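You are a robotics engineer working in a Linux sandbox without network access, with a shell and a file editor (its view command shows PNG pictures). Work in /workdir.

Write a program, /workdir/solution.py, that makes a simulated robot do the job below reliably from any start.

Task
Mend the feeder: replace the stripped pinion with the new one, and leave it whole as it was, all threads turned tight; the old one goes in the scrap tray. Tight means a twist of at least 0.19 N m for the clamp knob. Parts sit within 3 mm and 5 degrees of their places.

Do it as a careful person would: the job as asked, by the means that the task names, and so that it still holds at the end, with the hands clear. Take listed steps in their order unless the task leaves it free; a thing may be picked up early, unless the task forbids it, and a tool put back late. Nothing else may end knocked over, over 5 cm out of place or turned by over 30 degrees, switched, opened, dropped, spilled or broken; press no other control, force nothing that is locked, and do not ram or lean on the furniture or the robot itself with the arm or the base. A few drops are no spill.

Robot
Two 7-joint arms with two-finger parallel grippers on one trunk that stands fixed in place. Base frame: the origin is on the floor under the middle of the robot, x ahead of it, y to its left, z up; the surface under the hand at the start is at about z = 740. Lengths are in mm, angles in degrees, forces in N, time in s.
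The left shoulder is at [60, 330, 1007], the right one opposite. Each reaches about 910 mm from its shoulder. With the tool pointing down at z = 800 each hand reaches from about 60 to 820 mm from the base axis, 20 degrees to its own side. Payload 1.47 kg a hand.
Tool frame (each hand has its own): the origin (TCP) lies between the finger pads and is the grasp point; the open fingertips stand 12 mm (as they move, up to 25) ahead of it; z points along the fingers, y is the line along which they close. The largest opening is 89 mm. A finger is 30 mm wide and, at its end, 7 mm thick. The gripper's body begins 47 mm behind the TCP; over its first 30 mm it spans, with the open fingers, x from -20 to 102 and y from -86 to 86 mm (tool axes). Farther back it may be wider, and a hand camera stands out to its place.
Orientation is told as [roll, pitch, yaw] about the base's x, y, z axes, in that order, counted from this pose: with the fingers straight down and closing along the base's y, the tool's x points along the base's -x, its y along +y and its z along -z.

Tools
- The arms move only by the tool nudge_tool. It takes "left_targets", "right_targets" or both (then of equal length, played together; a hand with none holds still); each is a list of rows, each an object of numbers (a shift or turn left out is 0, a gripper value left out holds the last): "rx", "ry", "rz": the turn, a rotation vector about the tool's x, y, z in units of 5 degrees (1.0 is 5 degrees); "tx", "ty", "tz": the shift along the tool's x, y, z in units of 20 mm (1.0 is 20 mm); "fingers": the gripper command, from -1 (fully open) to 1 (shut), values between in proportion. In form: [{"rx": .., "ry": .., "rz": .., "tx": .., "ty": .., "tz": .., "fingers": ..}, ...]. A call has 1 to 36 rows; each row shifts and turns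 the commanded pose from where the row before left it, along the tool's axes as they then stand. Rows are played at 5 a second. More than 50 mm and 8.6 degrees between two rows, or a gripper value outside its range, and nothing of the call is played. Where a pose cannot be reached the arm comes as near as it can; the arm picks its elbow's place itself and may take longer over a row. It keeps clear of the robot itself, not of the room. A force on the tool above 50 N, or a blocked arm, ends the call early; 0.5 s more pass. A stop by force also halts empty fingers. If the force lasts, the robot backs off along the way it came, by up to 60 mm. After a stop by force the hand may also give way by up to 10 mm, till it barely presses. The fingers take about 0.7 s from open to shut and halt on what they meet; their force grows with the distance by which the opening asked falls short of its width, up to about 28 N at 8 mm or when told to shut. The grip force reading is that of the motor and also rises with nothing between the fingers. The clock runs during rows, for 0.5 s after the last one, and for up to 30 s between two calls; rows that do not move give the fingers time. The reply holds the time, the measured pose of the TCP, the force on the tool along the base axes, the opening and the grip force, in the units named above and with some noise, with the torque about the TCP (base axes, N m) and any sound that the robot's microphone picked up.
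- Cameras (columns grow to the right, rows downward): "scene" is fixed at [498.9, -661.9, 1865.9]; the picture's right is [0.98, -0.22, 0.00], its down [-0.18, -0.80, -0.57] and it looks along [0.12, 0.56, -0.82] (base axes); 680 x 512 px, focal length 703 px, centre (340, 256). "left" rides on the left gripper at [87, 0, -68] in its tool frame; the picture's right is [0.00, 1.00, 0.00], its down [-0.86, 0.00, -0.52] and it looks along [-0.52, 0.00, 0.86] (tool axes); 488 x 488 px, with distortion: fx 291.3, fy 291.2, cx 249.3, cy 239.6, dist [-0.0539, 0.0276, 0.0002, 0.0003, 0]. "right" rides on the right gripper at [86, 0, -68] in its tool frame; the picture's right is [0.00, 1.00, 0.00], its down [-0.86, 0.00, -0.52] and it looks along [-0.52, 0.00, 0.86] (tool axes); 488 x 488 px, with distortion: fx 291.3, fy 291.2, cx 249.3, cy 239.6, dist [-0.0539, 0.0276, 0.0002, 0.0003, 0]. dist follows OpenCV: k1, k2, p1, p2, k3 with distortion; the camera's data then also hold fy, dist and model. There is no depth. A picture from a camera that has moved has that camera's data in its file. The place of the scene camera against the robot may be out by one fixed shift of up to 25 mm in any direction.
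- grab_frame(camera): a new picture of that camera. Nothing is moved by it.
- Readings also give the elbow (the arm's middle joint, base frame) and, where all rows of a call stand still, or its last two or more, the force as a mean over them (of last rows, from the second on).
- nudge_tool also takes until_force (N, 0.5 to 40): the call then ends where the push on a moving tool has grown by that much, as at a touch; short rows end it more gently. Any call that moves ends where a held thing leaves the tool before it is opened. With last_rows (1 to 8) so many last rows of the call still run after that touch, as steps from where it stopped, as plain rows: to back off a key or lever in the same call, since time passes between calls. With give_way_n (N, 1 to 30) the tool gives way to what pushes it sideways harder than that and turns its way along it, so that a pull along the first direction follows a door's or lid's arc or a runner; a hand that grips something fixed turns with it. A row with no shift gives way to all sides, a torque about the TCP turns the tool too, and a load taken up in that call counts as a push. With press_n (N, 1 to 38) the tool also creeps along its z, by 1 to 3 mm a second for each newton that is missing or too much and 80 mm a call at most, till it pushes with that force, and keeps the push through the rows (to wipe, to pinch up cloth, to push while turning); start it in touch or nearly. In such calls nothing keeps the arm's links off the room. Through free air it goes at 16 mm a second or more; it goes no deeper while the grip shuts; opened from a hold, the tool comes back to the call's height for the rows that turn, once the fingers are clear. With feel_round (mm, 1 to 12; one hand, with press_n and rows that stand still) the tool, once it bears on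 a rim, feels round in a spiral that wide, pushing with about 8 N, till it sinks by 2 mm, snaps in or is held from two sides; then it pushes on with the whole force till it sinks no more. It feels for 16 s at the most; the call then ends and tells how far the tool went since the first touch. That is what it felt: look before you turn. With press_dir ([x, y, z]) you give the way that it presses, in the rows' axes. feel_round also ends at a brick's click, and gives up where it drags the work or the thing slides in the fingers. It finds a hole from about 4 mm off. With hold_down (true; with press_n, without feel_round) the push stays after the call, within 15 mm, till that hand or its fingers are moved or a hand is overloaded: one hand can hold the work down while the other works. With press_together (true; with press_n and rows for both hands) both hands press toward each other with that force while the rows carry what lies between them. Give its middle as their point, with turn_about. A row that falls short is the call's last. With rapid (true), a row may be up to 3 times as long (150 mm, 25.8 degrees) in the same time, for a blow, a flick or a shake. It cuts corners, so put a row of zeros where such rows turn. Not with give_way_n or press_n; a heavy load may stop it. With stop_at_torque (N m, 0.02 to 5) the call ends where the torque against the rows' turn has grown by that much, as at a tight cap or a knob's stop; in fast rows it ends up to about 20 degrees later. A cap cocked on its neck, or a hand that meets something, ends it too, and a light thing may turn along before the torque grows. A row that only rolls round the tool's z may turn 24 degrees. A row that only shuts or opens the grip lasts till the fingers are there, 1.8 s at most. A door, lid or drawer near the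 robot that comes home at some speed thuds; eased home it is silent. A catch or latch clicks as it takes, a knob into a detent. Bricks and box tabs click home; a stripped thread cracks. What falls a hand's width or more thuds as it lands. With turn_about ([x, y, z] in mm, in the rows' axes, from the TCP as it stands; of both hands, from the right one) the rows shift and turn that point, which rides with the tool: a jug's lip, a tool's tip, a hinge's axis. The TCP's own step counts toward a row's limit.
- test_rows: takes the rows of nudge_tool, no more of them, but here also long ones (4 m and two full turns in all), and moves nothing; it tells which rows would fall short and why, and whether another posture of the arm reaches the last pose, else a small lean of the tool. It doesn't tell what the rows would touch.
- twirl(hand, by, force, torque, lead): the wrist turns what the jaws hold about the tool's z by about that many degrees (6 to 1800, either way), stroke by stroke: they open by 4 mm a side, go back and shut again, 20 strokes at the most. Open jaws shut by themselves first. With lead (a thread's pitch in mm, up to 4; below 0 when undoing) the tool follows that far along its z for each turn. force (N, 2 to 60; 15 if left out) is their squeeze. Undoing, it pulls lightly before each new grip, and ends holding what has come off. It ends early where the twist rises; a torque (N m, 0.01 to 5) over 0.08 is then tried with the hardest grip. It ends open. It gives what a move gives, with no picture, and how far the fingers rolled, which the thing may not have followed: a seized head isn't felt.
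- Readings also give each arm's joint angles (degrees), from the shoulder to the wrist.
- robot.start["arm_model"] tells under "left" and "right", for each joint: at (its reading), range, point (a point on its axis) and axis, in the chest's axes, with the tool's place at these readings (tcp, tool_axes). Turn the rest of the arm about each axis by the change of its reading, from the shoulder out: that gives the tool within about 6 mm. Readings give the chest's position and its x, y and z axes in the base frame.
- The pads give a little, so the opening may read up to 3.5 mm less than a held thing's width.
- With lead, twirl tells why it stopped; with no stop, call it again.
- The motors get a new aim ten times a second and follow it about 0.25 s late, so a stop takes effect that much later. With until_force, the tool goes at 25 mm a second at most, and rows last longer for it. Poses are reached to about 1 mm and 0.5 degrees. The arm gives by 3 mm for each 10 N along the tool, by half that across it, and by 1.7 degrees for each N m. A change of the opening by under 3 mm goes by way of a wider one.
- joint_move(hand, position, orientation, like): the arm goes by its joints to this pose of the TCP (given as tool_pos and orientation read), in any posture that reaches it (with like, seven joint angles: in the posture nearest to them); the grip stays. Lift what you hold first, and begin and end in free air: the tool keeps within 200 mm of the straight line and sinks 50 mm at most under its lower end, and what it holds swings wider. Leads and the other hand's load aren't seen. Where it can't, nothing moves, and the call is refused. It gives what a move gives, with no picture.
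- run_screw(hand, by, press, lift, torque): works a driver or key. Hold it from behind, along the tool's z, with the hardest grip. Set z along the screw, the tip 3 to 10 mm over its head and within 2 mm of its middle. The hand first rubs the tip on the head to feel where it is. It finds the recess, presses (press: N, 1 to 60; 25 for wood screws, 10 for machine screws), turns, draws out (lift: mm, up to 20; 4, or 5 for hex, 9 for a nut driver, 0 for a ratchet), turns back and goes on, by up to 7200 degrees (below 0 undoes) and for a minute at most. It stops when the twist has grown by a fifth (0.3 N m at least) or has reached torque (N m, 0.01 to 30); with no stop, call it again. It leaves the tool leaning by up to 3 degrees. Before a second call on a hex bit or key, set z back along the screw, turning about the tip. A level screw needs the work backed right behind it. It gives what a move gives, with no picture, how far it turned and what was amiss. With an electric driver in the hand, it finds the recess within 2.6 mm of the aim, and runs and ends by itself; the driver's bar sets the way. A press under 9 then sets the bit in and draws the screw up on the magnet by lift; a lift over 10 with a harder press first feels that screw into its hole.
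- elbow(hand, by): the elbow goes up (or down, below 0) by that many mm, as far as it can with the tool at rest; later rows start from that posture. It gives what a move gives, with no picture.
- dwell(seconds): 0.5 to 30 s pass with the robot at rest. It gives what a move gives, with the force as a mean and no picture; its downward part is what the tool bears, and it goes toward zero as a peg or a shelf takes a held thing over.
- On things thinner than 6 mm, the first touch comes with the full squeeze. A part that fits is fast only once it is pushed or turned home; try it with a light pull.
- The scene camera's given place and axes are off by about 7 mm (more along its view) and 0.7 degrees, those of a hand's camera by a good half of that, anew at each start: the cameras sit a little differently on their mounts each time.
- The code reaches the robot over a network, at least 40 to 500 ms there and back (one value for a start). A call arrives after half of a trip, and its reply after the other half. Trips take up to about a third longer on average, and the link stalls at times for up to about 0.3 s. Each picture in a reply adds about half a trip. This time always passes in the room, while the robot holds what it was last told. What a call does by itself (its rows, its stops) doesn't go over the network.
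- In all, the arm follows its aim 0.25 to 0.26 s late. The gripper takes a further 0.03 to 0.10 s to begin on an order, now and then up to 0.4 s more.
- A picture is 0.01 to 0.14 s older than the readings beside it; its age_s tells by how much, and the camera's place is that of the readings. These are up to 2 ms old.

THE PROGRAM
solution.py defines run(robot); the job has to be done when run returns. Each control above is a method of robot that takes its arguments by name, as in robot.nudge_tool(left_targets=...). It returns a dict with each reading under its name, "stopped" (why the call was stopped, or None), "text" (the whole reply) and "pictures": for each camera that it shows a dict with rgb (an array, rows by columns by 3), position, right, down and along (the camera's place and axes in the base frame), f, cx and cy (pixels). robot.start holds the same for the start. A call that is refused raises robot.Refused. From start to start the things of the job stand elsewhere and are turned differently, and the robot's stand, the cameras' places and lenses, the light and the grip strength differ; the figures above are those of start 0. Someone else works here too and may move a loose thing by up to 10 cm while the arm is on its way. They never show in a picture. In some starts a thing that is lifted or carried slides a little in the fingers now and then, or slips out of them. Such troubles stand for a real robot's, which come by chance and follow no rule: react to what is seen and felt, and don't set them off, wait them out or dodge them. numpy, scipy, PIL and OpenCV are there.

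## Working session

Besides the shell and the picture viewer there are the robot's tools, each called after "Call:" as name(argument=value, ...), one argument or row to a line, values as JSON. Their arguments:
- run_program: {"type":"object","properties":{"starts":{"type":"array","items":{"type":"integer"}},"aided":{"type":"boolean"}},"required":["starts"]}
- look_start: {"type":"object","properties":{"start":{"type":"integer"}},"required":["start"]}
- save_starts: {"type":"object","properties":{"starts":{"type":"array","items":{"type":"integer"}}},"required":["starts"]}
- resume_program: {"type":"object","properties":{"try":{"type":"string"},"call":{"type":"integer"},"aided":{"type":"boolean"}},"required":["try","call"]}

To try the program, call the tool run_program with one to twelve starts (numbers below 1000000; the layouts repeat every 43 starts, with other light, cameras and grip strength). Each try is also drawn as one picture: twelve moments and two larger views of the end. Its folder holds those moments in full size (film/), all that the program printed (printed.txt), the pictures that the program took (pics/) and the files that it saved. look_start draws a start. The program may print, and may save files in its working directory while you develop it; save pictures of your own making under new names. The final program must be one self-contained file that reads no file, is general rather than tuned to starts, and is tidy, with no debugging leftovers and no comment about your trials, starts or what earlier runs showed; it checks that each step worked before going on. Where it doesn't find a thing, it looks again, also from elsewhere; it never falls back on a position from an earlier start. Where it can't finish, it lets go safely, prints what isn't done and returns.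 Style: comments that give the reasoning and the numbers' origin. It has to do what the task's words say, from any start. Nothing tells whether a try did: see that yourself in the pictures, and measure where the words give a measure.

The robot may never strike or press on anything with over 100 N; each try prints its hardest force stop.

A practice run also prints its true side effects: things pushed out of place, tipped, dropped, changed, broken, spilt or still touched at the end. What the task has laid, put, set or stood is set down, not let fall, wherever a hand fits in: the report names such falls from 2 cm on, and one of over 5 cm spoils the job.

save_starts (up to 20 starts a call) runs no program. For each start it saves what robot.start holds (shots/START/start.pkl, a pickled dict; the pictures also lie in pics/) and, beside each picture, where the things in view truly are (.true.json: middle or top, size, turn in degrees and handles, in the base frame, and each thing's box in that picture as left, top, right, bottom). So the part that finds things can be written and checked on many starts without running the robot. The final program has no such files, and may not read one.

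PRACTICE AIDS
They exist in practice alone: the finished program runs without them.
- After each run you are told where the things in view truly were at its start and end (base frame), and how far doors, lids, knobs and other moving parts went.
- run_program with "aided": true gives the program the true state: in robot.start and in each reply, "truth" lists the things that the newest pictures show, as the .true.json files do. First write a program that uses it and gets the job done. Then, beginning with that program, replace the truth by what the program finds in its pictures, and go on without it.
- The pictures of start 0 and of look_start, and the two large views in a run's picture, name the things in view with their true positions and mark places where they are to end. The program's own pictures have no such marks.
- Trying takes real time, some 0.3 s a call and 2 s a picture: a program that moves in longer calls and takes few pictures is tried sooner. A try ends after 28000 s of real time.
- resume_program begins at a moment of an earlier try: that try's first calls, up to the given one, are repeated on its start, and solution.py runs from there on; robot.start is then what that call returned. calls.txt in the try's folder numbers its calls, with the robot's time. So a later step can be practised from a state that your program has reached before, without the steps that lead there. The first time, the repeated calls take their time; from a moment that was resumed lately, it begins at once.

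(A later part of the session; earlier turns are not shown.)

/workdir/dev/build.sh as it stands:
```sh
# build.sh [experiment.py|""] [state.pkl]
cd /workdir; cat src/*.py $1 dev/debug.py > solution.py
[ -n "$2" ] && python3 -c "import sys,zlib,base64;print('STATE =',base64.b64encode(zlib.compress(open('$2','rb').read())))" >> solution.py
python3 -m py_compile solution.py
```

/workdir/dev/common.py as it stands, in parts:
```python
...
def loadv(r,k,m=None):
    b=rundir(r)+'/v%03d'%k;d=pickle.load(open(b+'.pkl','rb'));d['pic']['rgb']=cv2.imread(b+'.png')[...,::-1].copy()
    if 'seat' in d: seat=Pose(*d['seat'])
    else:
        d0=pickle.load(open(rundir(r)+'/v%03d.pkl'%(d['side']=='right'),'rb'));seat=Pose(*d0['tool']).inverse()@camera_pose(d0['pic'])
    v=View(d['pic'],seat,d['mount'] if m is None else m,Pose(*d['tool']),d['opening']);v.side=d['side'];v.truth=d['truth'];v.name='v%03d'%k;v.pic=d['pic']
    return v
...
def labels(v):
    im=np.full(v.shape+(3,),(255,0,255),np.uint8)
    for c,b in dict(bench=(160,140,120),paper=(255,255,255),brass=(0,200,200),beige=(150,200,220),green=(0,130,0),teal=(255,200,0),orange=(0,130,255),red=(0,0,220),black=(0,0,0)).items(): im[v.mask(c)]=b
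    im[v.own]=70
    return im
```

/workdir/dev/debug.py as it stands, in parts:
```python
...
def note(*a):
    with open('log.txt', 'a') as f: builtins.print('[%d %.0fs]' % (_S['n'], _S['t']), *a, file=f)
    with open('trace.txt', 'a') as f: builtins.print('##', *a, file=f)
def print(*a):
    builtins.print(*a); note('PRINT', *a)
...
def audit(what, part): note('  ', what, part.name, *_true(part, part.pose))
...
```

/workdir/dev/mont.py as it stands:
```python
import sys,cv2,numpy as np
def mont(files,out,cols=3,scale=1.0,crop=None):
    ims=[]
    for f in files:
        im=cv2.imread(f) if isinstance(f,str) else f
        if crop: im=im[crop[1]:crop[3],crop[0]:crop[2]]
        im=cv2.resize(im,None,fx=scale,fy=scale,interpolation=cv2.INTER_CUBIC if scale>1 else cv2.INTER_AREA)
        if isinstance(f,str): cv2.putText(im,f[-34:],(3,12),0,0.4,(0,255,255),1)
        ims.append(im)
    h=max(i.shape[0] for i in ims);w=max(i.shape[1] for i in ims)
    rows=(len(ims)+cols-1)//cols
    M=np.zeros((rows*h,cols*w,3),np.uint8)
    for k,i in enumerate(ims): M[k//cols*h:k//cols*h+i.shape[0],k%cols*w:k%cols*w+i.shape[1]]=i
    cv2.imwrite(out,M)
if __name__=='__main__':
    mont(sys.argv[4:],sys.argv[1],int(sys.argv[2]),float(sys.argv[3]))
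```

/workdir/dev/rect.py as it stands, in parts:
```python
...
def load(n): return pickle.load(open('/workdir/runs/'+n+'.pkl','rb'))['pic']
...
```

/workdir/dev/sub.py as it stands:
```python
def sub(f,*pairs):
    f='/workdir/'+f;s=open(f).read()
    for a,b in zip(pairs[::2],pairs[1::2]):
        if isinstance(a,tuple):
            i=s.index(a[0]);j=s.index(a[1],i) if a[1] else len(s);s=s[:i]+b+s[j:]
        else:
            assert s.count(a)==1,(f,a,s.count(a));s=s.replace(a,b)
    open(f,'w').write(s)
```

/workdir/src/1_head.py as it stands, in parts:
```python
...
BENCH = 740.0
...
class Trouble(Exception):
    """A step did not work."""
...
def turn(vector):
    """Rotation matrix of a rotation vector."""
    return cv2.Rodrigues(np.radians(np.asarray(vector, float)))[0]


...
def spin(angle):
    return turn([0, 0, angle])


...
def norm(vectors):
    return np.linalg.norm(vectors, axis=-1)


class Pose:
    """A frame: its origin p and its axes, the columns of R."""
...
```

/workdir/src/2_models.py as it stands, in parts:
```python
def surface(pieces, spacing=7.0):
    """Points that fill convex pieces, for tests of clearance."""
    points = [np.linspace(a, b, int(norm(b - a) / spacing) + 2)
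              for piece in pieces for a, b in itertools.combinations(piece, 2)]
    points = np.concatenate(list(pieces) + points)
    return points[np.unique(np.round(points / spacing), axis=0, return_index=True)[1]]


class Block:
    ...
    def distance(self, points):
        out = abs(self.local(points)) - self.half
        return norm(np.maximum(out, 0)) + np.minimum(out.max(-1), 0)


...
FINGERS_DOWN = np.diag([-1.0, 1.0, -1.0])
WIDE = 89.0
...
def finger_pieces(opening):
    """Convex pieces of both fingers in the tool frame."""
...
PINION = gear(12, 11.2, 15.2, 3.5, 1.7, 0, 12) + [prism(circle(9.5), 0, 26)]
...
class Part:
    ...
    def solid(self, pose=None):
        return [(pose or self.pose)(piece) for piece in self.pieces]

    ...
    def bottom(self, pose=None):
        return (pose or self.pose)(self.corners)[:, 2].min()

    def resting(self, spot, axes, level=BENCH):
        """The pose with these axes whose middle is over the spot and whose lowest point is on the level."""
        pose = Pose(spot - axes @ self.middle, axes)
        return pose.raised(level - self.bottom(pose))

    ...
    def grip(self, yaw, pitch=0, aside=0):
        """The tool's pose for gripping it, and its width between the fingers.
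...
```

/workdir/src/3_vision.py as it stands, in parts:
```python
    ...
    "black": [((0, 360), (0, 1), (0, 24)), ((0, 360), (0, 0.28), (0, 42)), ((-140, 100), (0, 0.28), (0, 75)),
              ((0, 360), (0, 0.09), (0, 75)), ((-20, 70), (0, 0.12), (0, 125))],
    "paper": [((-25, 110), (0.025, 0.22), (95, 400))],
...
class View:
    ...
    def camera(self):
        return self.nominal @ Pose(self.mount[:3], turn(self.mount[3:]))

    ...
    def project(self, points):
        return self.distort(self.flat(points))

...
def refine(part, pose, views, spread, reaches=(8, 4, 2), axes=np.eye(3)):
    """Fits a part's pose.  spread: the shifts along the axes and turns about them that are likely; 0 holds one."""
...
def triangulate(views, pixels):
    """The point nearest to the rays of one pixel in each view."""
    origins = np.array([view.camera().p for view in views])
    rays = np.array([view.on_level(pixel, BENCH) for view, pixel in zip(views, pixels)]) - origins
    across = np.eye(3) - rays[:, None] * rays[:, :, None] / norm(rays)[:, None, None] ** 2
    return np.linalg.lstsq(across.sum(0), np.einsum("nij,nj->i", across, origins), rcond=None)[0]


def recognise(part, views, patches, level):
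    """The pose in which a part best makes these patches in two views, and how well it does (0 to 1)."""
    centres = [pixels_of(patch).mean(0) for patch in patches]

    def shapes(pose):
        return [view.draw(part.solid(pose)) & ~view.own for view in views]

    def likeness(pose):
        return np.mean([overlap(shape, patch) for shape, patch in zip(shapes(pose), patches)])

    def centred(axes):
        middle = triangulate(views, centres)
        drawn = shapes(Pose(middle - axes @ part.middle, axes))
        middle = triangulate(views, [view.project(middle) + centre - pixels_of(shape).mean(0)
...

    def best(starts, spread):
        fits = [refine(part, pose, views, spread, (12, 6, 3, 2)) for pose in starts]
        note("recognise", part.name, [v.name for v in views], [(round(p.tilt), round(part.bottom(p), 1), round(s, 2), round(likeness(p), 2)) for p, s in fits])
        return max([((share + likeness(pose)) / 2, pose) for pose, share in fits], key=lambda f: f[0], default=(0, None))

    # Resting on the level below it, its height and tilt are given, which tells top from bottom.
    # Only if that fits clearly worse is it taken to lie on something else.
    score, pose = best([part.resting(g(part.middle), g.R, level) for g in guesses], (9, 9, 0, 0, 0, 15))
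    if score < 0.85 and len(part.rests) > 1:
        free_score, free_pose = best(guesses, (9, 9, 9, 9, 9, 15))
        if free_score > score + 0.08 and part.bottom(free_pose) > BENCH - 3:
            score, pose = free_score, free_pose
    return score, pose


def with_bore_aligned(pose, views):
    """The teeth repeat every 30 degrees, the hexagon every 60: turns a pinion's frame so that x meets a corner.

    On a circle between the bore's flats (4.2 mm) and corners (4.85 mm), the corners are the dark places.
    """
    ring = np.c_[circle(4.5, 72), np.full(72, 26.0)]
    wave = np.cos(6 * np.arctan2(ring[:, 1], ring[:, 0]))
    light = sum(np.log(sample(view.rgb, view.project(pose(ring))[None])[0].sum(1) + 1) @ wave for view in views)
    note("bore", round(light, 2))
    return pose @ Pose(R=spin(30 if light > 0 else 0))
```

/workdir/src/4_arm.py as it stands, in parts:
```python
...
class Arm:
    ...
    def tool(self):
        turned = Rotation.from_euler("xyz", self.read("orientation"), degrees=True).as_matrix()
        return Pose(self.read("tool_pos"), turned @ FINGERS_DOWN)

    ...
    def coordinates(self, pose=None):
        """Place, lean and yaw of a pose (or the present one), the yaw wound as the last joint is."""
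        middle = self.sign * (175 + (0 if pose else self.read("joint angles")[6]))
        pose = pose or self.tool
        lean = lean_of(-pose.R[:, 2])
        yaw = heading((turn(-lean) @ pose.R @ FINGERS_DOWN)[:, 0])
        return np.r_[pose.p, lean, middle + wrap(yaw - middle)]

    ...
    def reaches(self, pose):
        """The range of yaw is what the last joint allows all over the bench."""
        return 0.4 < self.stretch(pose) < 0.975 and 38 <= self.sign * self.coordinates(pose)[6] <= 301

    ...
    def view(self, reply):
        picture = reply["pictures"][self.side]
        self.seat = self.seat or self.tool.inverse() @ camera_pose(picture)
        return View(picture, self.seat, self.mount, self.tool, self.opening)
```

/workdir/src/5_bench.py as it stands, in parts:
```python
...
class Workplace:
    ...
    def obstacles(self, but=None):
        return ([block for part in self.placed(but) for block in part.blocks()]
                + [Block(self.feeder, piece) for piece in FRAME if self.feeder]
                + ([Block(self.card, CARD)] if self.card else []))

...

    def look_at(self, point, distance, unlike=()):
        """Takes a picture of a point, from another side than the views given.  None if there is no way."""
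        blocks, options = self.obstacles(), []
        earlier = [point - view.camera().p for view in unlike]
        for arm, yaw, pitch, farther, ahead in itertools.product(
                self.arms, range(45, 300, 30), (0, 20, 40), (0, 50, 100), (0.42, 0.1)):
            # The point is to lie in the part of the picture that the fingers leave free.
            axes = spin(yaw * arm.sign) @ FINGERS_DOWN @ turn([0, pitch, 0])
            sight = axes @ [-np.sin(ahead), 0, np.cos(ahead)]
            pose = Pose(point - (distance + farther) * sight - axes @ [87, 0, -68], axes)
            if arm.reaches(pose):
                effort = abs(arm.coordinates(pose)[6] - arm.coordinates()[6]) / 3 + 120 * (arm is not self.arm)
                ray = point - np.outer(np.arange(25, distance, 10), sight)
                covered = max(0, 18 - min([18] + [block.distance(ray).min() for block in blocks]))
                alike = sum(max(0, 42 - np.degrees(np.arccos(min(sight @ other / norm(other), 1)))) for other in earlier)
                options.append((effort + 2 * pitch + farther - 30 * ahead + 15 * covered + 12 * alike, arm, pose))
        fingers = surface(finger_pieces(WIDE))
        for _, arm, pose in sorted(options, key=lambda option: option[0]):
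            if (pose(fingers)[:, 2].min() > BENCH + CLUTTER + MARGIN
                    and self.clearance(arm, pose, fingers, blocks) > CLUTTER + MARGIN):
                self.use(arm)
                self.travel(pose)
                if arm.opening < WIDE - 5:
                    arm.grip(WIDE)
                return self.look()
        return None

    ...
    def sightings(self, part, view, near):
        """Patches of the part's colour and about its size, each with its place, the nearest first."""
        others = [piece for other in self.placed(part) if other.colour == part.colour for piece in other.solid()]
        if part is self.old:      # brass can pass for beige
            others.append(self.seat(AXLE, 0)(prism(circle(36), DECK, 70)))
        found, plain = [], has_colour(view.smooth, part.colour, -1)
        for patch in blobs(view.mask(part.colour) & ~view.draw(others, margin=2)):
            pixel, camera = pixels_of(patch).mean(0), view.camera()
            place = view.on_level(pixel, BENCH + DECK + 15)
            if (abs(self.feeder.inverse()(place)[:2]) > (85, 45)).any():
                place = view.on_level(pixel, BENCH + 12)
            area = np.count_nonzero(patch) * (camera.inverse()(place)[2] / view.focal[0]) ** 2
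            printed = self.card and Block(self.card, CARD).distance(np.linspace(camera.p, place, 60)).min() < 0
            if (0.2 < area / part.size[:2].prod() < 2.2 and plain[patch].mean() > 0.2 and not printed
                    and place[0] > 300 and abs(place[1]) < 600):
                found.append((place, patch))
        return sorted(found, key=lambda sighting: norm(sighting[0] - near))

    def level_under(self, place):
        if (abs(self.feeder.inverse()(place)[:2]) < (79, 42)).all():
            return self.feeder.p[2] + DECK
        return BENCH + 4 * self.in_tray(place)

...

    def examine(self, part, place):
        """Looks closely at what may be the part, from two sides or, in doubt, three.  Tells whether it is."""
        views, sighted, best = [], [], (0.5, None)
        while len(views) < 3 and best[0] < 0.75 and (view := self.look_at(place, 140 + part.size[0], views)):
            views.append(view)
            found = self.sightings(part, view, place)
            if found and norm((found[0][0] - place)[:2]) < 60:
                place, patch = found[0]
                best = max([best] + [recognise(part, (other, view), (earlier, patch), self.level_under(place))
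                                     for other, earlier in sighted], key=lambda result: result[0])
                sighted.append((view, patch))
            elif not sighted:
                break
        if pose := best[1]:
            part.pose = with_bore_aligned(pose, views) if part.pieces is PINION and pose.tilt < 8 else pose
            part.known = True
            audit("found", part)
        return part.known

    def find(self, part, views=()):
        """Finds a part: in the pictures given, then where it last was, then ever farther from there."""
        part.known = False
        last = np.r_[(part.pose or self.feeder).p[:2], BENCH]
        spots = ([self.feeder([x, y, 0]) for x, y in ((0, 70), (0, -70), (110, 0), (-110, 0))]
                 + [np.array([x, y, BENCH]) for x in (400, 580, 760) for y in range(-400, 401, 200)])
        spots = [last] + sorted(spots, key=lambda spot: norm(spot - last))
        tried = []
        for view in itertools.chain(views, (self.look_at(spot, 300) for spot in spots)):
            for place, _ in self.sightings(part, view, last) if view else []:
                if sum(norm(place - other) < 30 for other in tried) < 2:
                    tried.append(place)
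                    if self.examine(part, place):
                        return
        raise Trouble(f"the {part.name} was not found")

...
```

```bash
cd /workdir && grep 'recognise gear' runs/015_start*/log.txt | cut -c1-250; sed -n '/^211 /,/^219 /p' runs/015_start0/trace.txt | cut -c1-220; cat dev/common.py dev/show.py; python3 - <<'E'
import cv2,numpy as np
a=[cv2.imread(f'runs/015_start5/v0{k}.png') for k in (45,46,47)]
b=[cv2.imread(f'runs/015_start0/v0{k}.png') for k in (32,33,36)]
cv2.imwrite('dev/m1.png',np.vstack([np.hstack(a),np.hstack(b)]))
E
```

```text
runs/015_start0/log.txt:[207 686s] recognise gear bridge ['v032', 'v033'] [(0, 740.0, 0.83, 0.9), (90, 740.0, 0.65, 0.62), (90, 740.0, 0.63, 0.62), (180, 740.0, 0.86, 0.9)]
runs/015_start0/log.txt:[230 725s] recognise gear bridge ['v036', 'v037'] [(0, 740.0, 0.92, 0.91), (90, 740.0, 0.53, 0.62), (90, 740.0, 0.5, 0.62), (180, 740.0, 0.86, 0.9)]
runs/015_start30/log.txt:[202 664s] recognise gear bridge ['v035', 'v036'] [(0, 740.0, 0.93, 0.92), (90, 740.0, 0.47, 0.66), (90, 740.0, 0.52, 0.67), (180, 740.0, 0.81, 0.91)]
211 pic left v034
## confirm gear bridge v034 0.84 [-0.24  0.11  0.  ]
##    confirmed gear bridge true ([475.0, 259.0, 748.0], -90.0, 0) err [-0.4 -0.1  0. ] yaw -0.5 tilt 180.0
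212 697.8 nudge l targ=7 forc=6 [475.0,259.7,782.1] [0.0,-0.1,89.5] [-0.1,-0.5,-0.1] [0.0,-0.01,0.0] 38.8 0.2 J [-4, 11, 14, 139, -5, 30, -77] 
213 699.2 nudge l targ=4 forc=6 [474.5,257.8,766.8] [0.0,-0.1,89.4] [-0.6,-0.4,-0.7] [0.01,0.0,0.01] 38.8 0.0 J [-4, 13, 13, 139, -7, 28, -76] 
214 700.1 nudge l targ=1 [473.8,258.1,766.9] [0.0,-0.1,89.4] [-0.2,0.4,-0.3] [0.01,-0.06,-0.01] 38.8 0.0 J [-4, 13, 13, 140, -7, 28, -76] 
215 701.1 nudge l targ=1 [474.2,258.9,767.0] [0.0,0.3,89.8] [0.1,-0.4,0.8] [0.01,0.0,0.05] 38.8 0.1 J [-4, 13, 13, 139, -6, 28, -76] 
216 702.4 nudge l targ=1 [474.2,259.2,767.0] [0.1,0.2,89.9] [0.1,-0.4,-0.3] [0.03,0.0,0.01] 26.1 28.1 J [-4, 13, 13, 139, -6, 28, -76] 
217 704.8 nudge l targ=8 forc=12 n=3 [474.5,259.7,793.0] [0.0,0.2,89.8] [0.0,-0.1,-0.3] [-0.02,0.03,-0.01] 0.0 22.8 J [-5, 9, 14, 139, -4, 32, -78] stopped in row 8 (left hand): the held thing left the tool
## EVENT stopped in row 8 (left hand): the held thing left the tool; the commanded pose is now the measured one
## PRINT Trying again: a part slipped out of the fingers.
218 705.9 nudge l targ=1 [474.6,259.7,793.1] [0.0,0.2,89.8] [-0.1,1.3,0.1] [0.02,0.0,-0.02] 12.5 0.1 J [-5, 9, 14, 139, -4, 32, -78] 
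219 708.2 nudge l targ=8 forc=15 [473.9,261.4,832.9] [0.0,0.3,89.9] [-0.2,0.7,-0.4] [0.0,0.02,0.01] 12.5 0.1 J [-5, 3, 15, 138, -1, 39, -80] 
import glob,pickle,sys,numpy as np,cv2
sys.path.insert(0,'/workdir/dev')
exec(compile(''.join(open(f).read() for f in sorted(glob.glob('/workdir/src/*.py'))),'sol','exec'),globals())
from mont import mont
np.set_printoptions(precision=2,suppress=True,linewidth=170)
def tool_of(r,h): return Pose(r[h+'_tool_pos'],Rotation.from_euler('xyz',r[h+'_orientation'],degrees=True).as_matrix()@np.diag([-1,1,-1.]))
def oldview(n,m):
    d=pickle.load(open('/workdir/runs/'+n+'.pkl','rb'))
    T=tool_of(d['last'],'left')
    return View(d['pic'],T.inverse()@camera_pose(d['pic']),m,T,d['last']['left_grip_width'])
def overlay(v,solids,sc=2,own=True):
    im=cv2.resize(np.clip(v.rgb[...,::-1],0,255).astype(np.uint8),None,fx=sc,fy=sc,interpolation=cv2.INTER_CUBIC)
    if own:
        cs,_=cv2.findContours(cv2.resize(v.own.astype(np.uint8),None,fx=sc,fy=sc),cv2.RETR_LIST,cv2.CHAIN_APPROX_NONE);cv2.drawContours(im,cs,-1,(255,0,255),1)
    for pieces,pose in solids:
        pts,n=v.outline(pieces,pose)
        for u in (v.project(pose(pts))+.5)*sc-.5:
            if 0<=u[0]<im.shape[1]-1 and 0<=u[1]<im.shape[0]-1: im[int(round(u[1])),int(round(u[0]))]=(0,255,255)
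    return im
def rundir(r): return glob.glob('/workdir/runs/%03d_*'%r)[0] if isinstance(r,int) else '/workdir/runs/%03d_start%d'%r
def loadv(r,k,m=None):
    b=rundir(r)+'/v%03d'%k;d=pickle.load(open(b+'.pkl','rb'));d['pic']['rgb']=cv2.imread(b+'.png')[...,::-1].copy()
    if 'seat' in d: seat=Pose(*d['seat'])
    else:
        d0=pickle.load(open(rundir(r)+'/v%03d.pkl'%(d['side']=='right'),'rb'));seat=Pose(*d0['tool']).inverse()@camera_pose(d0['pic'])
    v=View(d['pic'],seat,d['mount'] if m is None else m,Pose(*d['tool']),d['opening']);v.side=d['side'];v.truth=d['truth'];v.name='v%03d'%k;v.pic=d['pic']
    return v
def note(*a): print(*a)
def audit(*a): pass
def labels(v):
    im=np.full(v.shape+(3,),(255,0,255),np.uint8)
    for c,b in dict(bench=(160,140,120),paper=(255,255,255),brass=(0,200,200),beige=(150,200,220),green=(0,130,0),teal=(255,200,0),orange=(0,130,255),red=(0,0,220),black=(0,0,0)).items(): im[v.mask(c)]=b
    im[v.own]=70
    return im
from common import *
# show.py run start k...   pictures over their colour labels
r=(int(sys.argv[1]),int(sys.argv[2]));V=[loadv(r,int(k)) for k in sys.argv[3:]]
mont([overlay(v,[],1) for v in V]+[labels(v) for v in V],'/workdir/dev/m1.png',len(V))
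```

View /workdir/dev/m1.png

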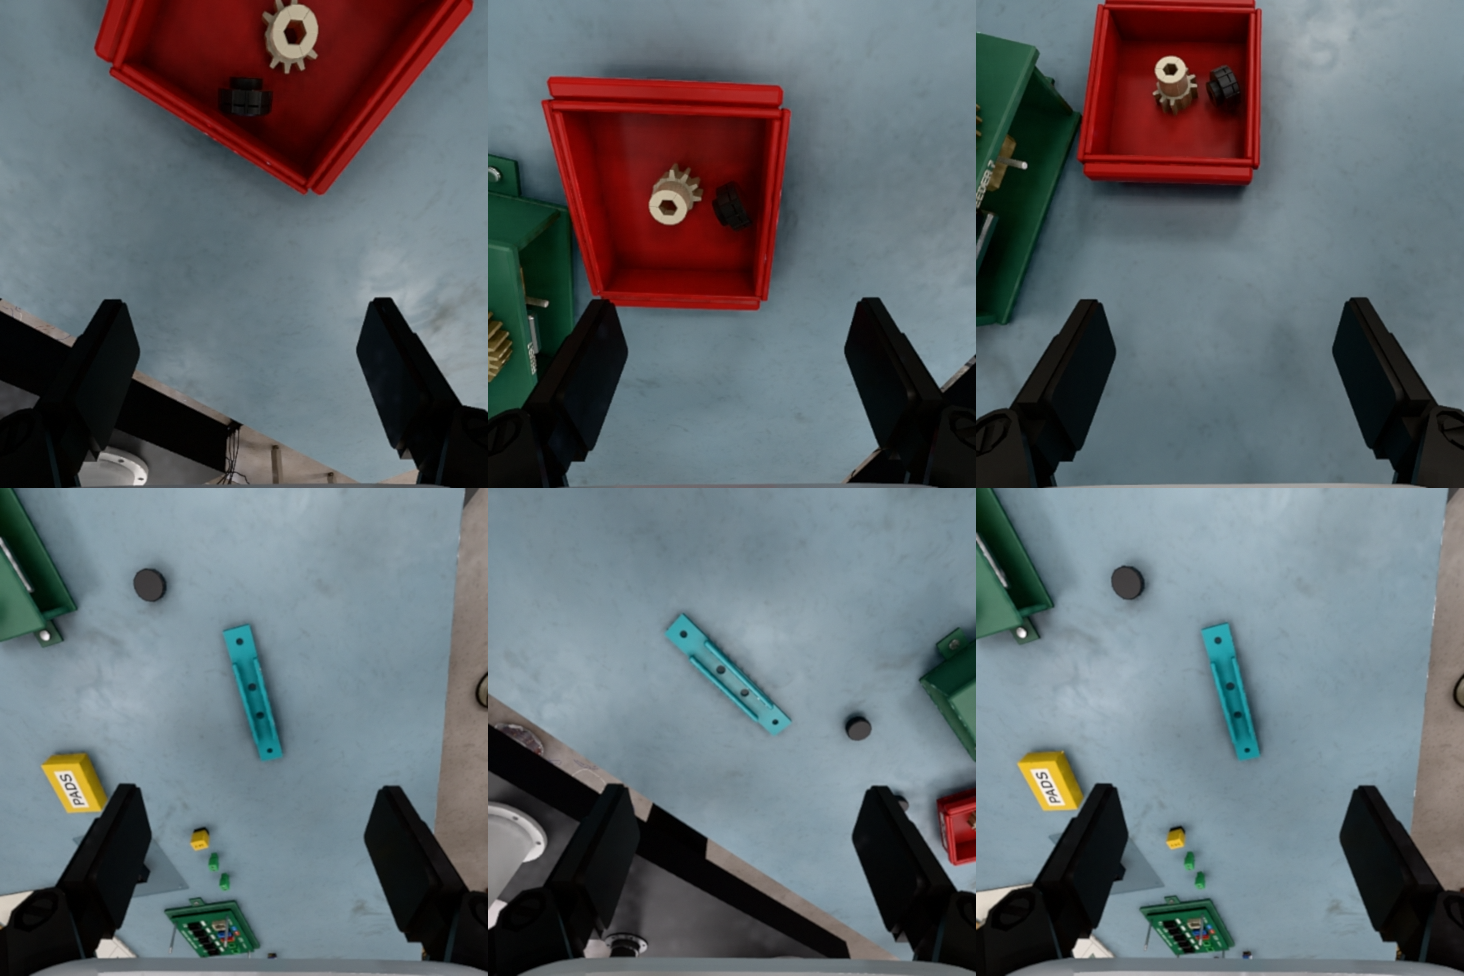

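```bash
cd /workdir/dev && python3 - <<'E'
from common import *
V=[loadv((15,5),k) for k in (45,46,47)]
out=[]
for v in V:
    c=v.project(np.array([519,-156,757.])).astype(int)
    x0,y0=max(0,c[0]-70),max(0,c[1]-70)
    a=np.clip(v.rgb[...,::-1]*2,0,255).astype(np.uint8)[y0:y0+140,x0:x0+140]; b=labels(v)[y0:y0+140,x0:x0+140]
    out.append(np.vstack([cv2.resize(q,None,fx=3,fy=3,interpolation=cv2.INTER_NEAREST) for q in (a,b)]))
    print([tuple(int(q) for q in v.smooth[c[1],c[0]+d]) for d in range(0,40,4)])
cv2.imwrite('m1.png',np.hstack(out))
E
grep -h -B3 'left the tool' ../runs/0*/trace.txt | grep 'targ' | sed 's/ J \[.*\]//' | cut -c1-170 | tail -24
```

```text
[(17, 16, 14), (22, 21, 17), (34, 31, 27), (41, 37, 33), (37, 29, 26), (22, 7, 5), (31, 12, 9), (75, 9, 7), (90, 7, 5), (92, 9, 6)]
[(17, 14, 11), (14, 10, 8), (18, 15, 11), (31, 11, 8), (45, 2, 1), (43, 0, 0), (43, 0, 0), (47, 0, 0), (64, 0, 0), (148, 15, 13)]
[(15, 11, 8), (54, 52, 53), (57, 53, 53), (23, 19, 19), (33, 22, 20), (48, 7, 4), (77, 3, 1), (177, 33, 29), (180, 23, 18), (208, 63, 59)]
64 711.6 nudge l targ=1 [501.0,199.7,775.2] [0.2,0.0,90.2] [-0.5,-0.3,-0.6] [-0.02,0.0,-0.03] 41.6 0.1 
65 712.9 nudge l targ=1 [501.0,199.7,775.3] [0.2,-0.1,90.1] [-0.3,0.5,0.4] [0.01,0.01,0.0] 25.7 27.9 
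66 714.6 nudge l targ=5 [497.5,200.1,900.2] [0.2,-0.1,90.1] [-0.1,0.1,0.3] [-0.01,-0.01,-0.01] 25.1 27.8 
67 716.7 nudge l targ=6 [645.8,123.1,897.2] [0.1,0.0,90.1] [-0.8,0.7,-1.9] [-0.01,-0.06,0.01] 0.0 22.3 stopped in row 6 (left hand): the held thing left the tool
122 568.2 nudge r targ=8 forc=3.5 [439.3,51.9,776.4] [0.1,-0.3,-90.2] [0.3,-0.2,-0.4] [0.03,-0.01,0.0] 0.1 22.5 
123 569.1 nudge r targ=12 forc=3 [439.4,51.9,776.6] [0.1,-0.3,-90.2] [0.5,0.7,0.4] [0.01,0.01,0.01] 0.1 23.0 stopped in row 1 (right hand): the held thing left the tool
214 700.1 nudge l targ=1 [473.8,258.1,766.9] [0.0,-0.1,89.4] [-0.2,0.4,-0.3] [0.01,-0.06,-0.01] 38.8 0.0 
215 701.1 nudge l targ=1 [474.2,258.9,767.0] [0.0,0.3,89.8] [0.1,-0.4,0.8] [0.01,0.0,0.05] 38.8 0.1 
216 702.4 nudge l targ=1 [474.2,259.2,767.0] [0.1,0.2,89.9] [0.1,-0.4,-0.3] [0.03,0.0,0.01] 26.1 28.1 
217 704.8 nudge l targ=8 forc=12 n=3 [474.5,259.7,793.0] [0.0,0.2,89.8] [0.0,-0.1,-0.3] [-0.02,0.03,-0.01] 0.0 22.8 stopped in row 8 (left hand): the held thing left the 
313 1063.7 nudge r targ=2 forc=4 [655.0,-115.2,877.3] [-0.5,-0.1,-59.7] [0.3,-0.5,-0.5] [0.02,-0.01,0.02] 24.6 22.9 stopped in row 2 (right hand): the force on the tool c
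314 1065.9 nudge r targ=8 forc=12 n=3 [655.1,-116.0,904.9] [-0.4,-0.1,-59.7] [0.3,0.2,-0.1] [0.03,-0.04,-0.01] 24.6 22.8 
315 1067.6 nudge r targ=12 [620.2,-99.7,884.6] [-0.8,0.0,-59.7] [-0.6,0.6,0.3] [-0.1,-0.02,0.0] 0.0 18.3 stopped in row 5 (right hand): the held thing left the tool
```

View /workdir/dev/m1.png

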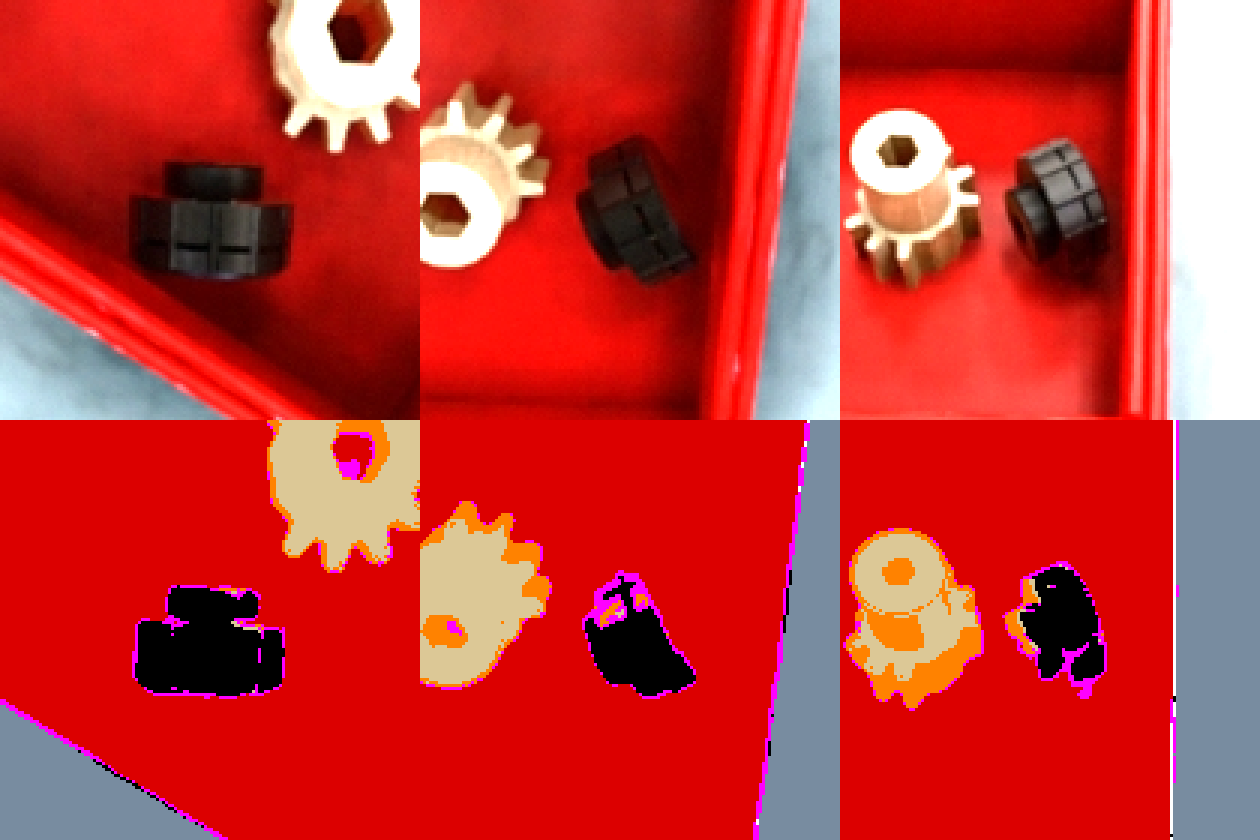

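```bash
cd /workdir && python3 - <<'E'
import sys; sys.path.insert(0,'dev')
from sub import sub
sub('src/3_vision.py',
"""              ((0, 360), (0, 0.09), (0, 75)), ((-20, 70), (0, 0.12), (0, 125))],""",
"""              ((0, 360), (0, 0.09), (0, 75)), ((-10, 60), (0, 0.78), (0, 42)), ((-20, 70), (0, 0.12), (0, 125))],""",
("def recognise(","    centres ="),
'''def recognise(part, views, patches, level):
    """The pose in which a part best makes these patches in two or more views.

    Gives how well it does (0 to 1), its lead over the best pose that is another way up, and the pose.
    """
''',
("    def best(starts, spread):","def with_bore_aligned"),
'''    def best(starts, spread):
        fits = [refine(part, pose, views, spread, (12, 6, 3, 2)) for pose in starts]
        note("recognise", part.name, [v.name for v in views], [(round(p.tilt), round(part.bottom(p), 1), round(s, 2), round(likeness(p), 2)) for p, s in fits])
        fits = [((share + likeness(pose)) / 2, pose) for pose, share in fits]
        score, pose = max(fits, key=lambda result: result[0])
        rivals = [other for other, rival in fits if rival.R[:, 2] @ pose.R[:, 2] < 0.8]
        return score, score - max(rivals, default=0), pose

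    # Resting on the level below it, its height and tilt are given, which tells top from bottom.
    # Only if that fits clearly worse is it taken to lie on something else.
    result = best([part.resting(g(part.middle), g.R, level) for g in guesses], (9, 9, 0, 0, 0, 15))
    if result[0] < 0.85 and len(part.rests) > 1:
        free = best(guesses, (9, 9, 9, 9, 9, 15))
        if free[0] > result[0] + 0.08 and part.bottom(free[2]) > BENCH - 3:
            return free
    return result


''')
sub('src/5_bench.py',
("    def look_at(","        fingers = surface(finger_pieces(WIDE))"),
'''    def look_at(self, point, distance, slanting=False, unlike=()):
        """Takes a picture of a point, from another side than the views given.  None if there is no way."""
        blocks, options = self.obstacles(), []
        earlier = [point - view.camera().p for view in unlike]
        for arm, yaw, pitch, farther, ahead in itertools.product(
                self.arms, range(45, 300, 30), (-18, 0, 20, 40), (0, 50, 100), (0.42, 0.1)):
            # The point is to lie in the part of the picture that the fingers leave free.
            axes = spin(yaw * arm.sign) @ FINGERS_DOWN @ turn([0, pitch, 0])
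            sight = axes @ [-np.sin(ahead), 0, np.cos(ahead)]
            pose = Pose(point - (distance + farther) * sight - axes @ [87, 0, -68], axes)
            if arm.reaches(pose):
                effort = abs(arm.coordinates(pose)[6] - arm.coordinates()[6]) / 3 + 120 * (arm is not self.arm)
                poor = 3 * abs(pitch + 18 * slanting) + farther - 30 * ahead
                ray = point - np.outer(np.arange(25, distance, 10), sight)
                covered = max(0, 18 - min([18] + [block.distance(ray).min() for block in blocks]))
                alike = sum(max(0, 50 - np.degrees(np.arccos(min(sight @ other / norm(other), 1)))) for other in earlier)
                options.append((effort + poor + 15 * covered + 10 * alike, arm, pose))
''',
"""if other.colour == part.colour for piece in other.solid()]""",
"""if other.pieces is part.pieces for piece in other.solid()]""",
("    def examine(","    def find(self"),
'''    def examine(self, part, place):
        """Looks closely at what may be the part, from two sides or, in doubt, more.  Tells whether it is.

        Slanting views show best which way up it is.
        """
        views, sighted, results = [], [], []
        while len(views) < 4 and (view := self.look_at(place, 150 + 0.55 * part.size[0], True, views)):
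            views.append(view)
            found = self.sightings(part, view, place)
            if found and norm((found[0][0] - place)[:2]) < 60:
                sighted.append((view, found[0][1]))
                groups = [(other, sighted[-1]) for other in sighted[:-1]] + [sighted] * (len(sighted) > 2)
                results += [recognise(part, *zip(*group), self.level_under) for group in groups]
                results = sorted((r for r in results if r[0] > 0.5), key=lambda r: r[0] + min(r[1], 0.15))
                place = results[-1][2](part.middle) if results else found[0][0]
            if not sighted or (results and results[-1][0] > 0.72 and results[-1][1] > 0.08):
                break
        if results:
            pose = results[-1][2]
            part.pose = with_bore_aligned(pose, views) if part.pieces is PINION and pose.tilt < 8 else pose
            part.known = True
            audit("found", part)
        return part.known

''')
sub('src/3_vision.py',
"def recognise(part, views, patches, level):","def recognise(part, views, patches, level_under):",
"    result = best([part.resting(g(part.middle), g.R, level) for g in guesses], (9, 9, 0, 0, 0, 15))",
"    level = level_under(triangulate(views, centres))\n    result = best([part.resting(g(part.middle), g.R, level) for g in guesses], (9, 9, 0, 0, 0, 15))")
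E
cat > dev/x_drop.py <<'E'

# practice only: lets go of the part at a random moment of a carry
P_DROP = 0.4
def experiment(job, steps):
    rng = np.random.default_rng(int(abs(job.link.robot.start['left_tool_pos'][0] * 1000 + job.link.robot.start['right_tool_pos'][1] * 10)) + globals().get('SEED', 0))
    plain_travel, plain_play = job.travel, Arm.play
    st = dict(on=False, last=False)
    def play(arm, rows, **o):
        if not st['on']: return plain_play(arm, rows, **o)
        st['on'] = False
        k = int(rng.integers(0, len(rows)))
        rows = [dict(r) for r in rows[:k + 2]]; rows[k]['fingers'] = float(1 - 2 * (arm.opening + 6) / WIDE)
        note('INJECT drop', job.held.name, 'row', k)
        plain_play(arm, rows, **o); arm.grip(0)
        note('   dropped near', arm.tool.p)
        raise Trouble('a part slipped out of the fingers (injected)')
    def travel(goal, *a, **k):
        if job.held:
            st['on'] = bool(rng.random() < (P_DROP if st.get('step') != len(steps) else 0.05)); st['step'] = len(steps)
        return plain_travel(goal, *a, **k)
    Arm.play = play; job.travel = travel
    return steps
E
sh dev/build.sh dev/x_drop.py; python3 -c "
import pickle;d=pickle.load(open('/workdir/shots/0/start.pkl','rb'))
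m=d['arm_model']['left']; print([j['range'] for j in m['joints']] if 'joints' in m else m.keys())"
```

```text
dict_keys(['at', 'range', 'point', 'axis', 'slides', 'tcp', 'tool_axes'])
```

Call:
run_program(
  starts=[2,3,11,20,24,27],
  aided=true,
)

```text
start 2: the program ran to its end; ended at 1462 s after 486 calls; force stops 0; side effects: none; picture: runs/016_start2/film.png
truly, at the start (base frame, mm): new pinion middle [665.0, 141.0, 753.0], turned -47.0 degrees; gear bridge middle [605.0, 0.0, 836.0], turned -90.0 degrees; clamp knob middle [605.0, 66.0, 843.0], turned -90.0 degrees; clamp knob middle [605.0, -66.0, 843.0], turned -90.0 degrees; stripped pinion middle [605.0, 30.0, 811.0], turned -90.0 degrees; scrap tray top [558.0, -190.0, 744.0], turned -56.0 degrees; scrap tray middle [558.0, -190.0, 755.0], turned -56.0 degrees; pad packet middle [675.0, 260.0, 751.0], turned -100.0 degrees; yellow relay middle [555.0, 395.0, 753.0], turned -84.0 degrees; terminal block middle [555.0, 455.0, 751.0], turned -94.0 degrees
truly, at the end (base frame, mm): new pinion middle [605.0, 30.0, 811.0], turned 150.0 degrees; gear bridge middle [606.0, 0.0, 836.0], turned -90.0 degrees; clamp knob middle [605.0, 66.0, 843.0], turned -132.0 degrees; clamp knob middle [605.0, -66.0, 843.0], turned 52.0 degrees; stripped pinion middle [559.0, -191.0, 756.0], turned -16.0 degrees; scrap tray top [558.0, -190.0, 744.0], turned -56.0 degrees; yellow relay middle [555.0, 395.0, 753.0], turned -84.0 degrees; terminal block middle [555.0, 455.0, 751.0], turned -94.0 degrees; terminal block middle [555.0, 510.0, 751.0], turned -85.0 degrees; scrap tray middle [558.0, -190.0, 755.0], turned -56.0 degrees; clip packet middle [635.0, -460.0, 751.0], turned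 -1.0 degrees
Trying again: a part slipped out of the fingers (injected).
Trying again: a part slipped out of the fingers (injected).
Trying again: a part slipped out of the fingers (injected).
Trying again: a part slipped out of the fingers (injected).
Trying again: a part slipped out of the fingers (injected).
Trying again: a part slipped out of the fingers (injected).
The feeder is mended.

start 3: the program ran to its end; ended at 1159 s after 438 calls; force stops 0; side effects: none; picture: runs/016_start3/film.png
truly, at the start (base frame, mm): new pinion middle [729.0, 208.0, 753.0], turned 93.0 degrees; gear bridge middle [605.0, 100.0, 836.0], turned -90.0 degrees; clamp knob middle [605.0, 166.0, 843.0], turned -90.0 degrees; clamp knob middle [605.0, 34.0, 843.0], turned -90.0 degrees; stripped pinion middle [605.0, 130.0, 811.0], turned -90.0 degrees; scrap tray top [600.0, -108.0, 744.0], turned -99.0 degrees; scrap tray middle [600.0, -108.0, 755.0], turned -99.0 degrees; clip packet middle [635.0, -360.0, 751.0], turned -1.0 degrees
truly, at the end (base frame, mm): new pinion middle [729.0, 208.0, 753.0], turned 93.0 degrees; gear bridge middle [430.0, -70.0, 748.0], turned -90.0 degrees; clamp knob middle [501.0, 160.0, 748.0], turned -104.0 degrees; clamp knob middle [498.0, 35.0, 748.0], turned -105.0 degrees; stripped pinion middle [617.0, 107.0, 822.0], turned 41.0 degrees; scrap tray top [600.0, -108.0, 744.0], turned -99.0 degrees; clip packet middle [635.0, -360.0, 751.0], turned -1.0 degrees
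Trying again: a part slipped out of the fingers (injected).
Trying again: the stripped pinion was not found.
Trying again: the stripped pinion was not found.
Stopped because the stripped pinion was not found. Not done: putting the old pinion in the tray; fitting the new pinion; putting the bridge back; tightening the first knob; tightening the second knob; a last look at the tray; moving the hands clear.

start 11: the program ran to its end; ended at 1372 s after 448 calls; force stops 0; side effects: none; picture: runs/016_start11/film.png
truly, at the start (base frame, mm): new pinion middle [762.0, -96.0, 753.0], turned -154.0 degrees; gear bridge middle [655.0, 50.0, 836.0], turned -90.0 degrees; clamp knob middle [655.0, 116.0, 843.0], turned -90.0 degrees; clamp knob middle [655.0, -16.0, 843.0], turned -90.0 degrees; stripped pinion middle [655.0, 80.0, 811.0], turned -90.0 degrees; scrap tray top [556.0, -137.0, 744.0], turned -116.0 degrees; scrap tray middle [556.0, -137.0, 755.0], turned -116.0 degrees; yellow relay middle [605.0, 445.0, 753.0], turned -84.0 degrees; pad packet middle [725.0, 310.0, 751.0], turned -100.0 degrees
truly, at the end (base frame, mm): new pinion middle [655.0, 80.0, 811.0], turned -150.0 degrees; gear bridge middle [655.0, 50.0, 836.0], turned -90.0 degrees; clamp knob middle [655.0, 116.0, 843.0], turned 89.0 degrees; clamp knob middle [655.0, -16.0, 843.0], turned 3.0 degrees; stripped pinion middle [555.0, -138.0, 757.0], turned -90.0 degrees; scrap tray top [556.0, -137.0, 744.0], turned -116.0 degrees; yellow relay middle [605.0, 445.0, 753.0], turned -84.0 degrees; terminal block middle [605.0, 505.0, 751.0], turned -94.0 degrees; terminal block middle [605.0, 560.0, 751.0], turned -85.0 degrees; scrap tray middle [556.0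, -137.0, 755.0], turned -116.0 degrees
Trying again: a part slipped out of the fingers (injected).
Trying again: a part slipped out of the fingers (injected).
Trying again: a part slipped out of the fingers (injected).
Trying again: the gear bridge is no longer where it was.
Trying again: a part slipped out of the fingers (injected).
Trying again: a part slipped out of the fingers (injected).
Trying again: the clamp knob is no longer where it was.
The feeder is mended.

start 20: the program ran to its end; ended at 2068 s after 730 calls; force stops 0; side effects: none; picture: runs/016_start20/film.png
truly, at the start (base frame, mm): new pinion middle [510.0, -137.0, 753.0], turned -115.0 degrees; gear bridge middle [605.0, -50.0, 836.0], turned -90.0 degrees; clamp knob middle [605.0, 16.0, 843.0], turned -90.0 degrees; clamp knob middle [605.0, -116.0, 843.0], turned -90.0 degrees; stripped pinion middle [605.0, -20.0, 811.0], turned -90.0 degrees; scrap tray top [552.0, -272.0, 744.0], turned -118.0 degrees; scrap tray middle [552.0, -272.0, 755.0], turned -118.0 degrees
truly, at the end (base frame, mm): new pinion middle [605.0, -20.0, 811.0], turned -90.0 degrees; gear bridge middle [605.0, -49.0, 836.0], turned -90.0 degrees; clamp knob middle [605.0, 16.0, 843.0], turned -133.0 degrees; stripped pinion middle [552.0, -273.0, 756.0], turned 32.0 degrees; scrap tray top [552.0, -272.0, 744.0], turned -118.0 degrees; terminal block middle [555.0, 405.0, 751.0], turned -94.0 degrees; yellow relay middle [555.0, 345.0, 753.0], turned -84.0 degrees; terminal block middle [555.0, 460.0, 751.0], turned -85.0 degrees; scrap tray middle [552.0, -272.0, 755.0], turned -118.0 degrees; clip packet middle [635.0, -510.0, 751.0], turned -1.0 degrees
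Trying again: a part slipped out of the fingers (injected).
Trying again: a part slipped out of the fingers (injected).
Trying again: the clamp knob is no longer where it was.
Trying again: a part slipped out of the fingers (injected).
Trying again: the right arm was stopped: out of reach.
Trying again: the right arm was stopped: out of reach.
Trying again: the right arm was stopped: out of reach.
Trying again: the right arm was stopped: out of reach.
Trying again: the right arm was stopped: out of reach.
Trying again: the clamp knob was not found.
Trying again: the left arm was stopped: out of reach.
Trying again: the left arm was stopped: out of reach.
Trying again: the left arm was stopped: out of reach.
Stopped because the left arm was stopped: out of reach. Not done: tightening the second knob; a last look at the tray; moving the hands clear.

start 24: the program ran to its end; ended at 1328 s after 392 calls; force stops 0; side effects: none; picture: runs/016_start24/film.png
truly, at the start (base frame, mm): new pinion middle [695.0, 95.0, 753.0], turned 159.0 degrees; gear bridge middle [605.0, 100.0, 836.0], turned -90.0 degrees; clamp knob middle [605.0, 166.0, 843.0], turned -90.0 degrees; clamp knob middle [605.0, 34.0, 843.0], turned -90.0 degrees; stripped pinion middle [605.0, 130.0, 811.0], turned -90.0 degrees; scrap tray top [605.0, -125.0, 744.0], turned -120.0 degrees; scrap tray middle [605.0, -125.0, 755.0], turned -120.0 degrees; pad packet middle [675.0, 360.0, 751.0], turned -100.0 degrees; yellow relay middle [555.0, 495.0, 753.0], turned -84.0 degrees
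truly, at the end (base frame, mm): new pinion middle [605.0, 130.0, 811.0], turned 150.0 degrees; gear bridge middle [605.0, 100.0, 836.0], turned -90.0 degrees; clamp knob middle [605.0, 166.0, 843.0], turned 49.0 degrees; clamp knob middle [605.0, 34.0, 843.0], turned -130.0 degrees; stripped pinion middle [605.0, -125.0, 757.0], turned -91.0 degrees; scrap tray top [605.0, -125.0, 744.0], turned -120.0 degrees; yellow relay middle [555.0, 495.0, 753.0], turned -84.0 degrees; clip packet middle [635.0, -360.0, 751.0], turned -1.0 degrees
Trying again: a part slipped out of the fingers (injected).
Trying again: a part slipped out of the fingers (injected).
Trying again: the clamp knob is no longer where it was.
The feeder is mended.

start 27: the program ran to its end; ended at 1200 s after 332 calls; force stops 0; side effects: none; picture: runs/016_start27/film.png
truly, at the start (base frame, mm): new pinion middle [757.0, 92.0, 753.0], turned -178.0 degrees; gear bridge middle [655.0, 50.0, 836.0], turned -90.0 degrees; clamp knob middle [655.0, 116.0, 843.0], turned -90.0 degrees; clamp knob middle [655.0, -16.0, 843.0], turned -90.0 degrees; stripped pinion middle [655.0, 80.0, 811.0], turned -90.0 degrees; scrap tray top [524.0, -107.0, 744.0], turned -90.0 degrees; scrap tray middle [524.0, -107.0, 755.0], turned -90.0 degrees
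truly, at the end (base frame, mm): new pinion middle [655.0, 80.0, 811.0], turned -150.0 degrees; gear bridge middle [656.0, 50.0, 836.0], turned -90.0 degrees; clamp knob middle [655.0, 116.0, 843.0], turned -121.0 degrees; clamp knob middle [655.0, -16.0, 843.0], turned -24.0 degrees; stripped pinion middle [525.0, -108.0, 757.0], turned -90.0 degrees; scrap tray top [524.0, -107.0, 744.0], turned -90.0 degrees; yellow relay middle [605.0, 445.0, 753.0], turned -84.0 degrees; terminal block middle [605.0, 505.0, 751.0], turned -94.0 degrees; terminal block middle [605.0, 560.0, 751.0], turned -85.0 degrees
Trying again: a part slipped out of the fingers (injected).
Trying again: a part slipped out of the fingers (injected).
Trying again: a part slipped out of the fingers (injected).
The feeder is mended.
```

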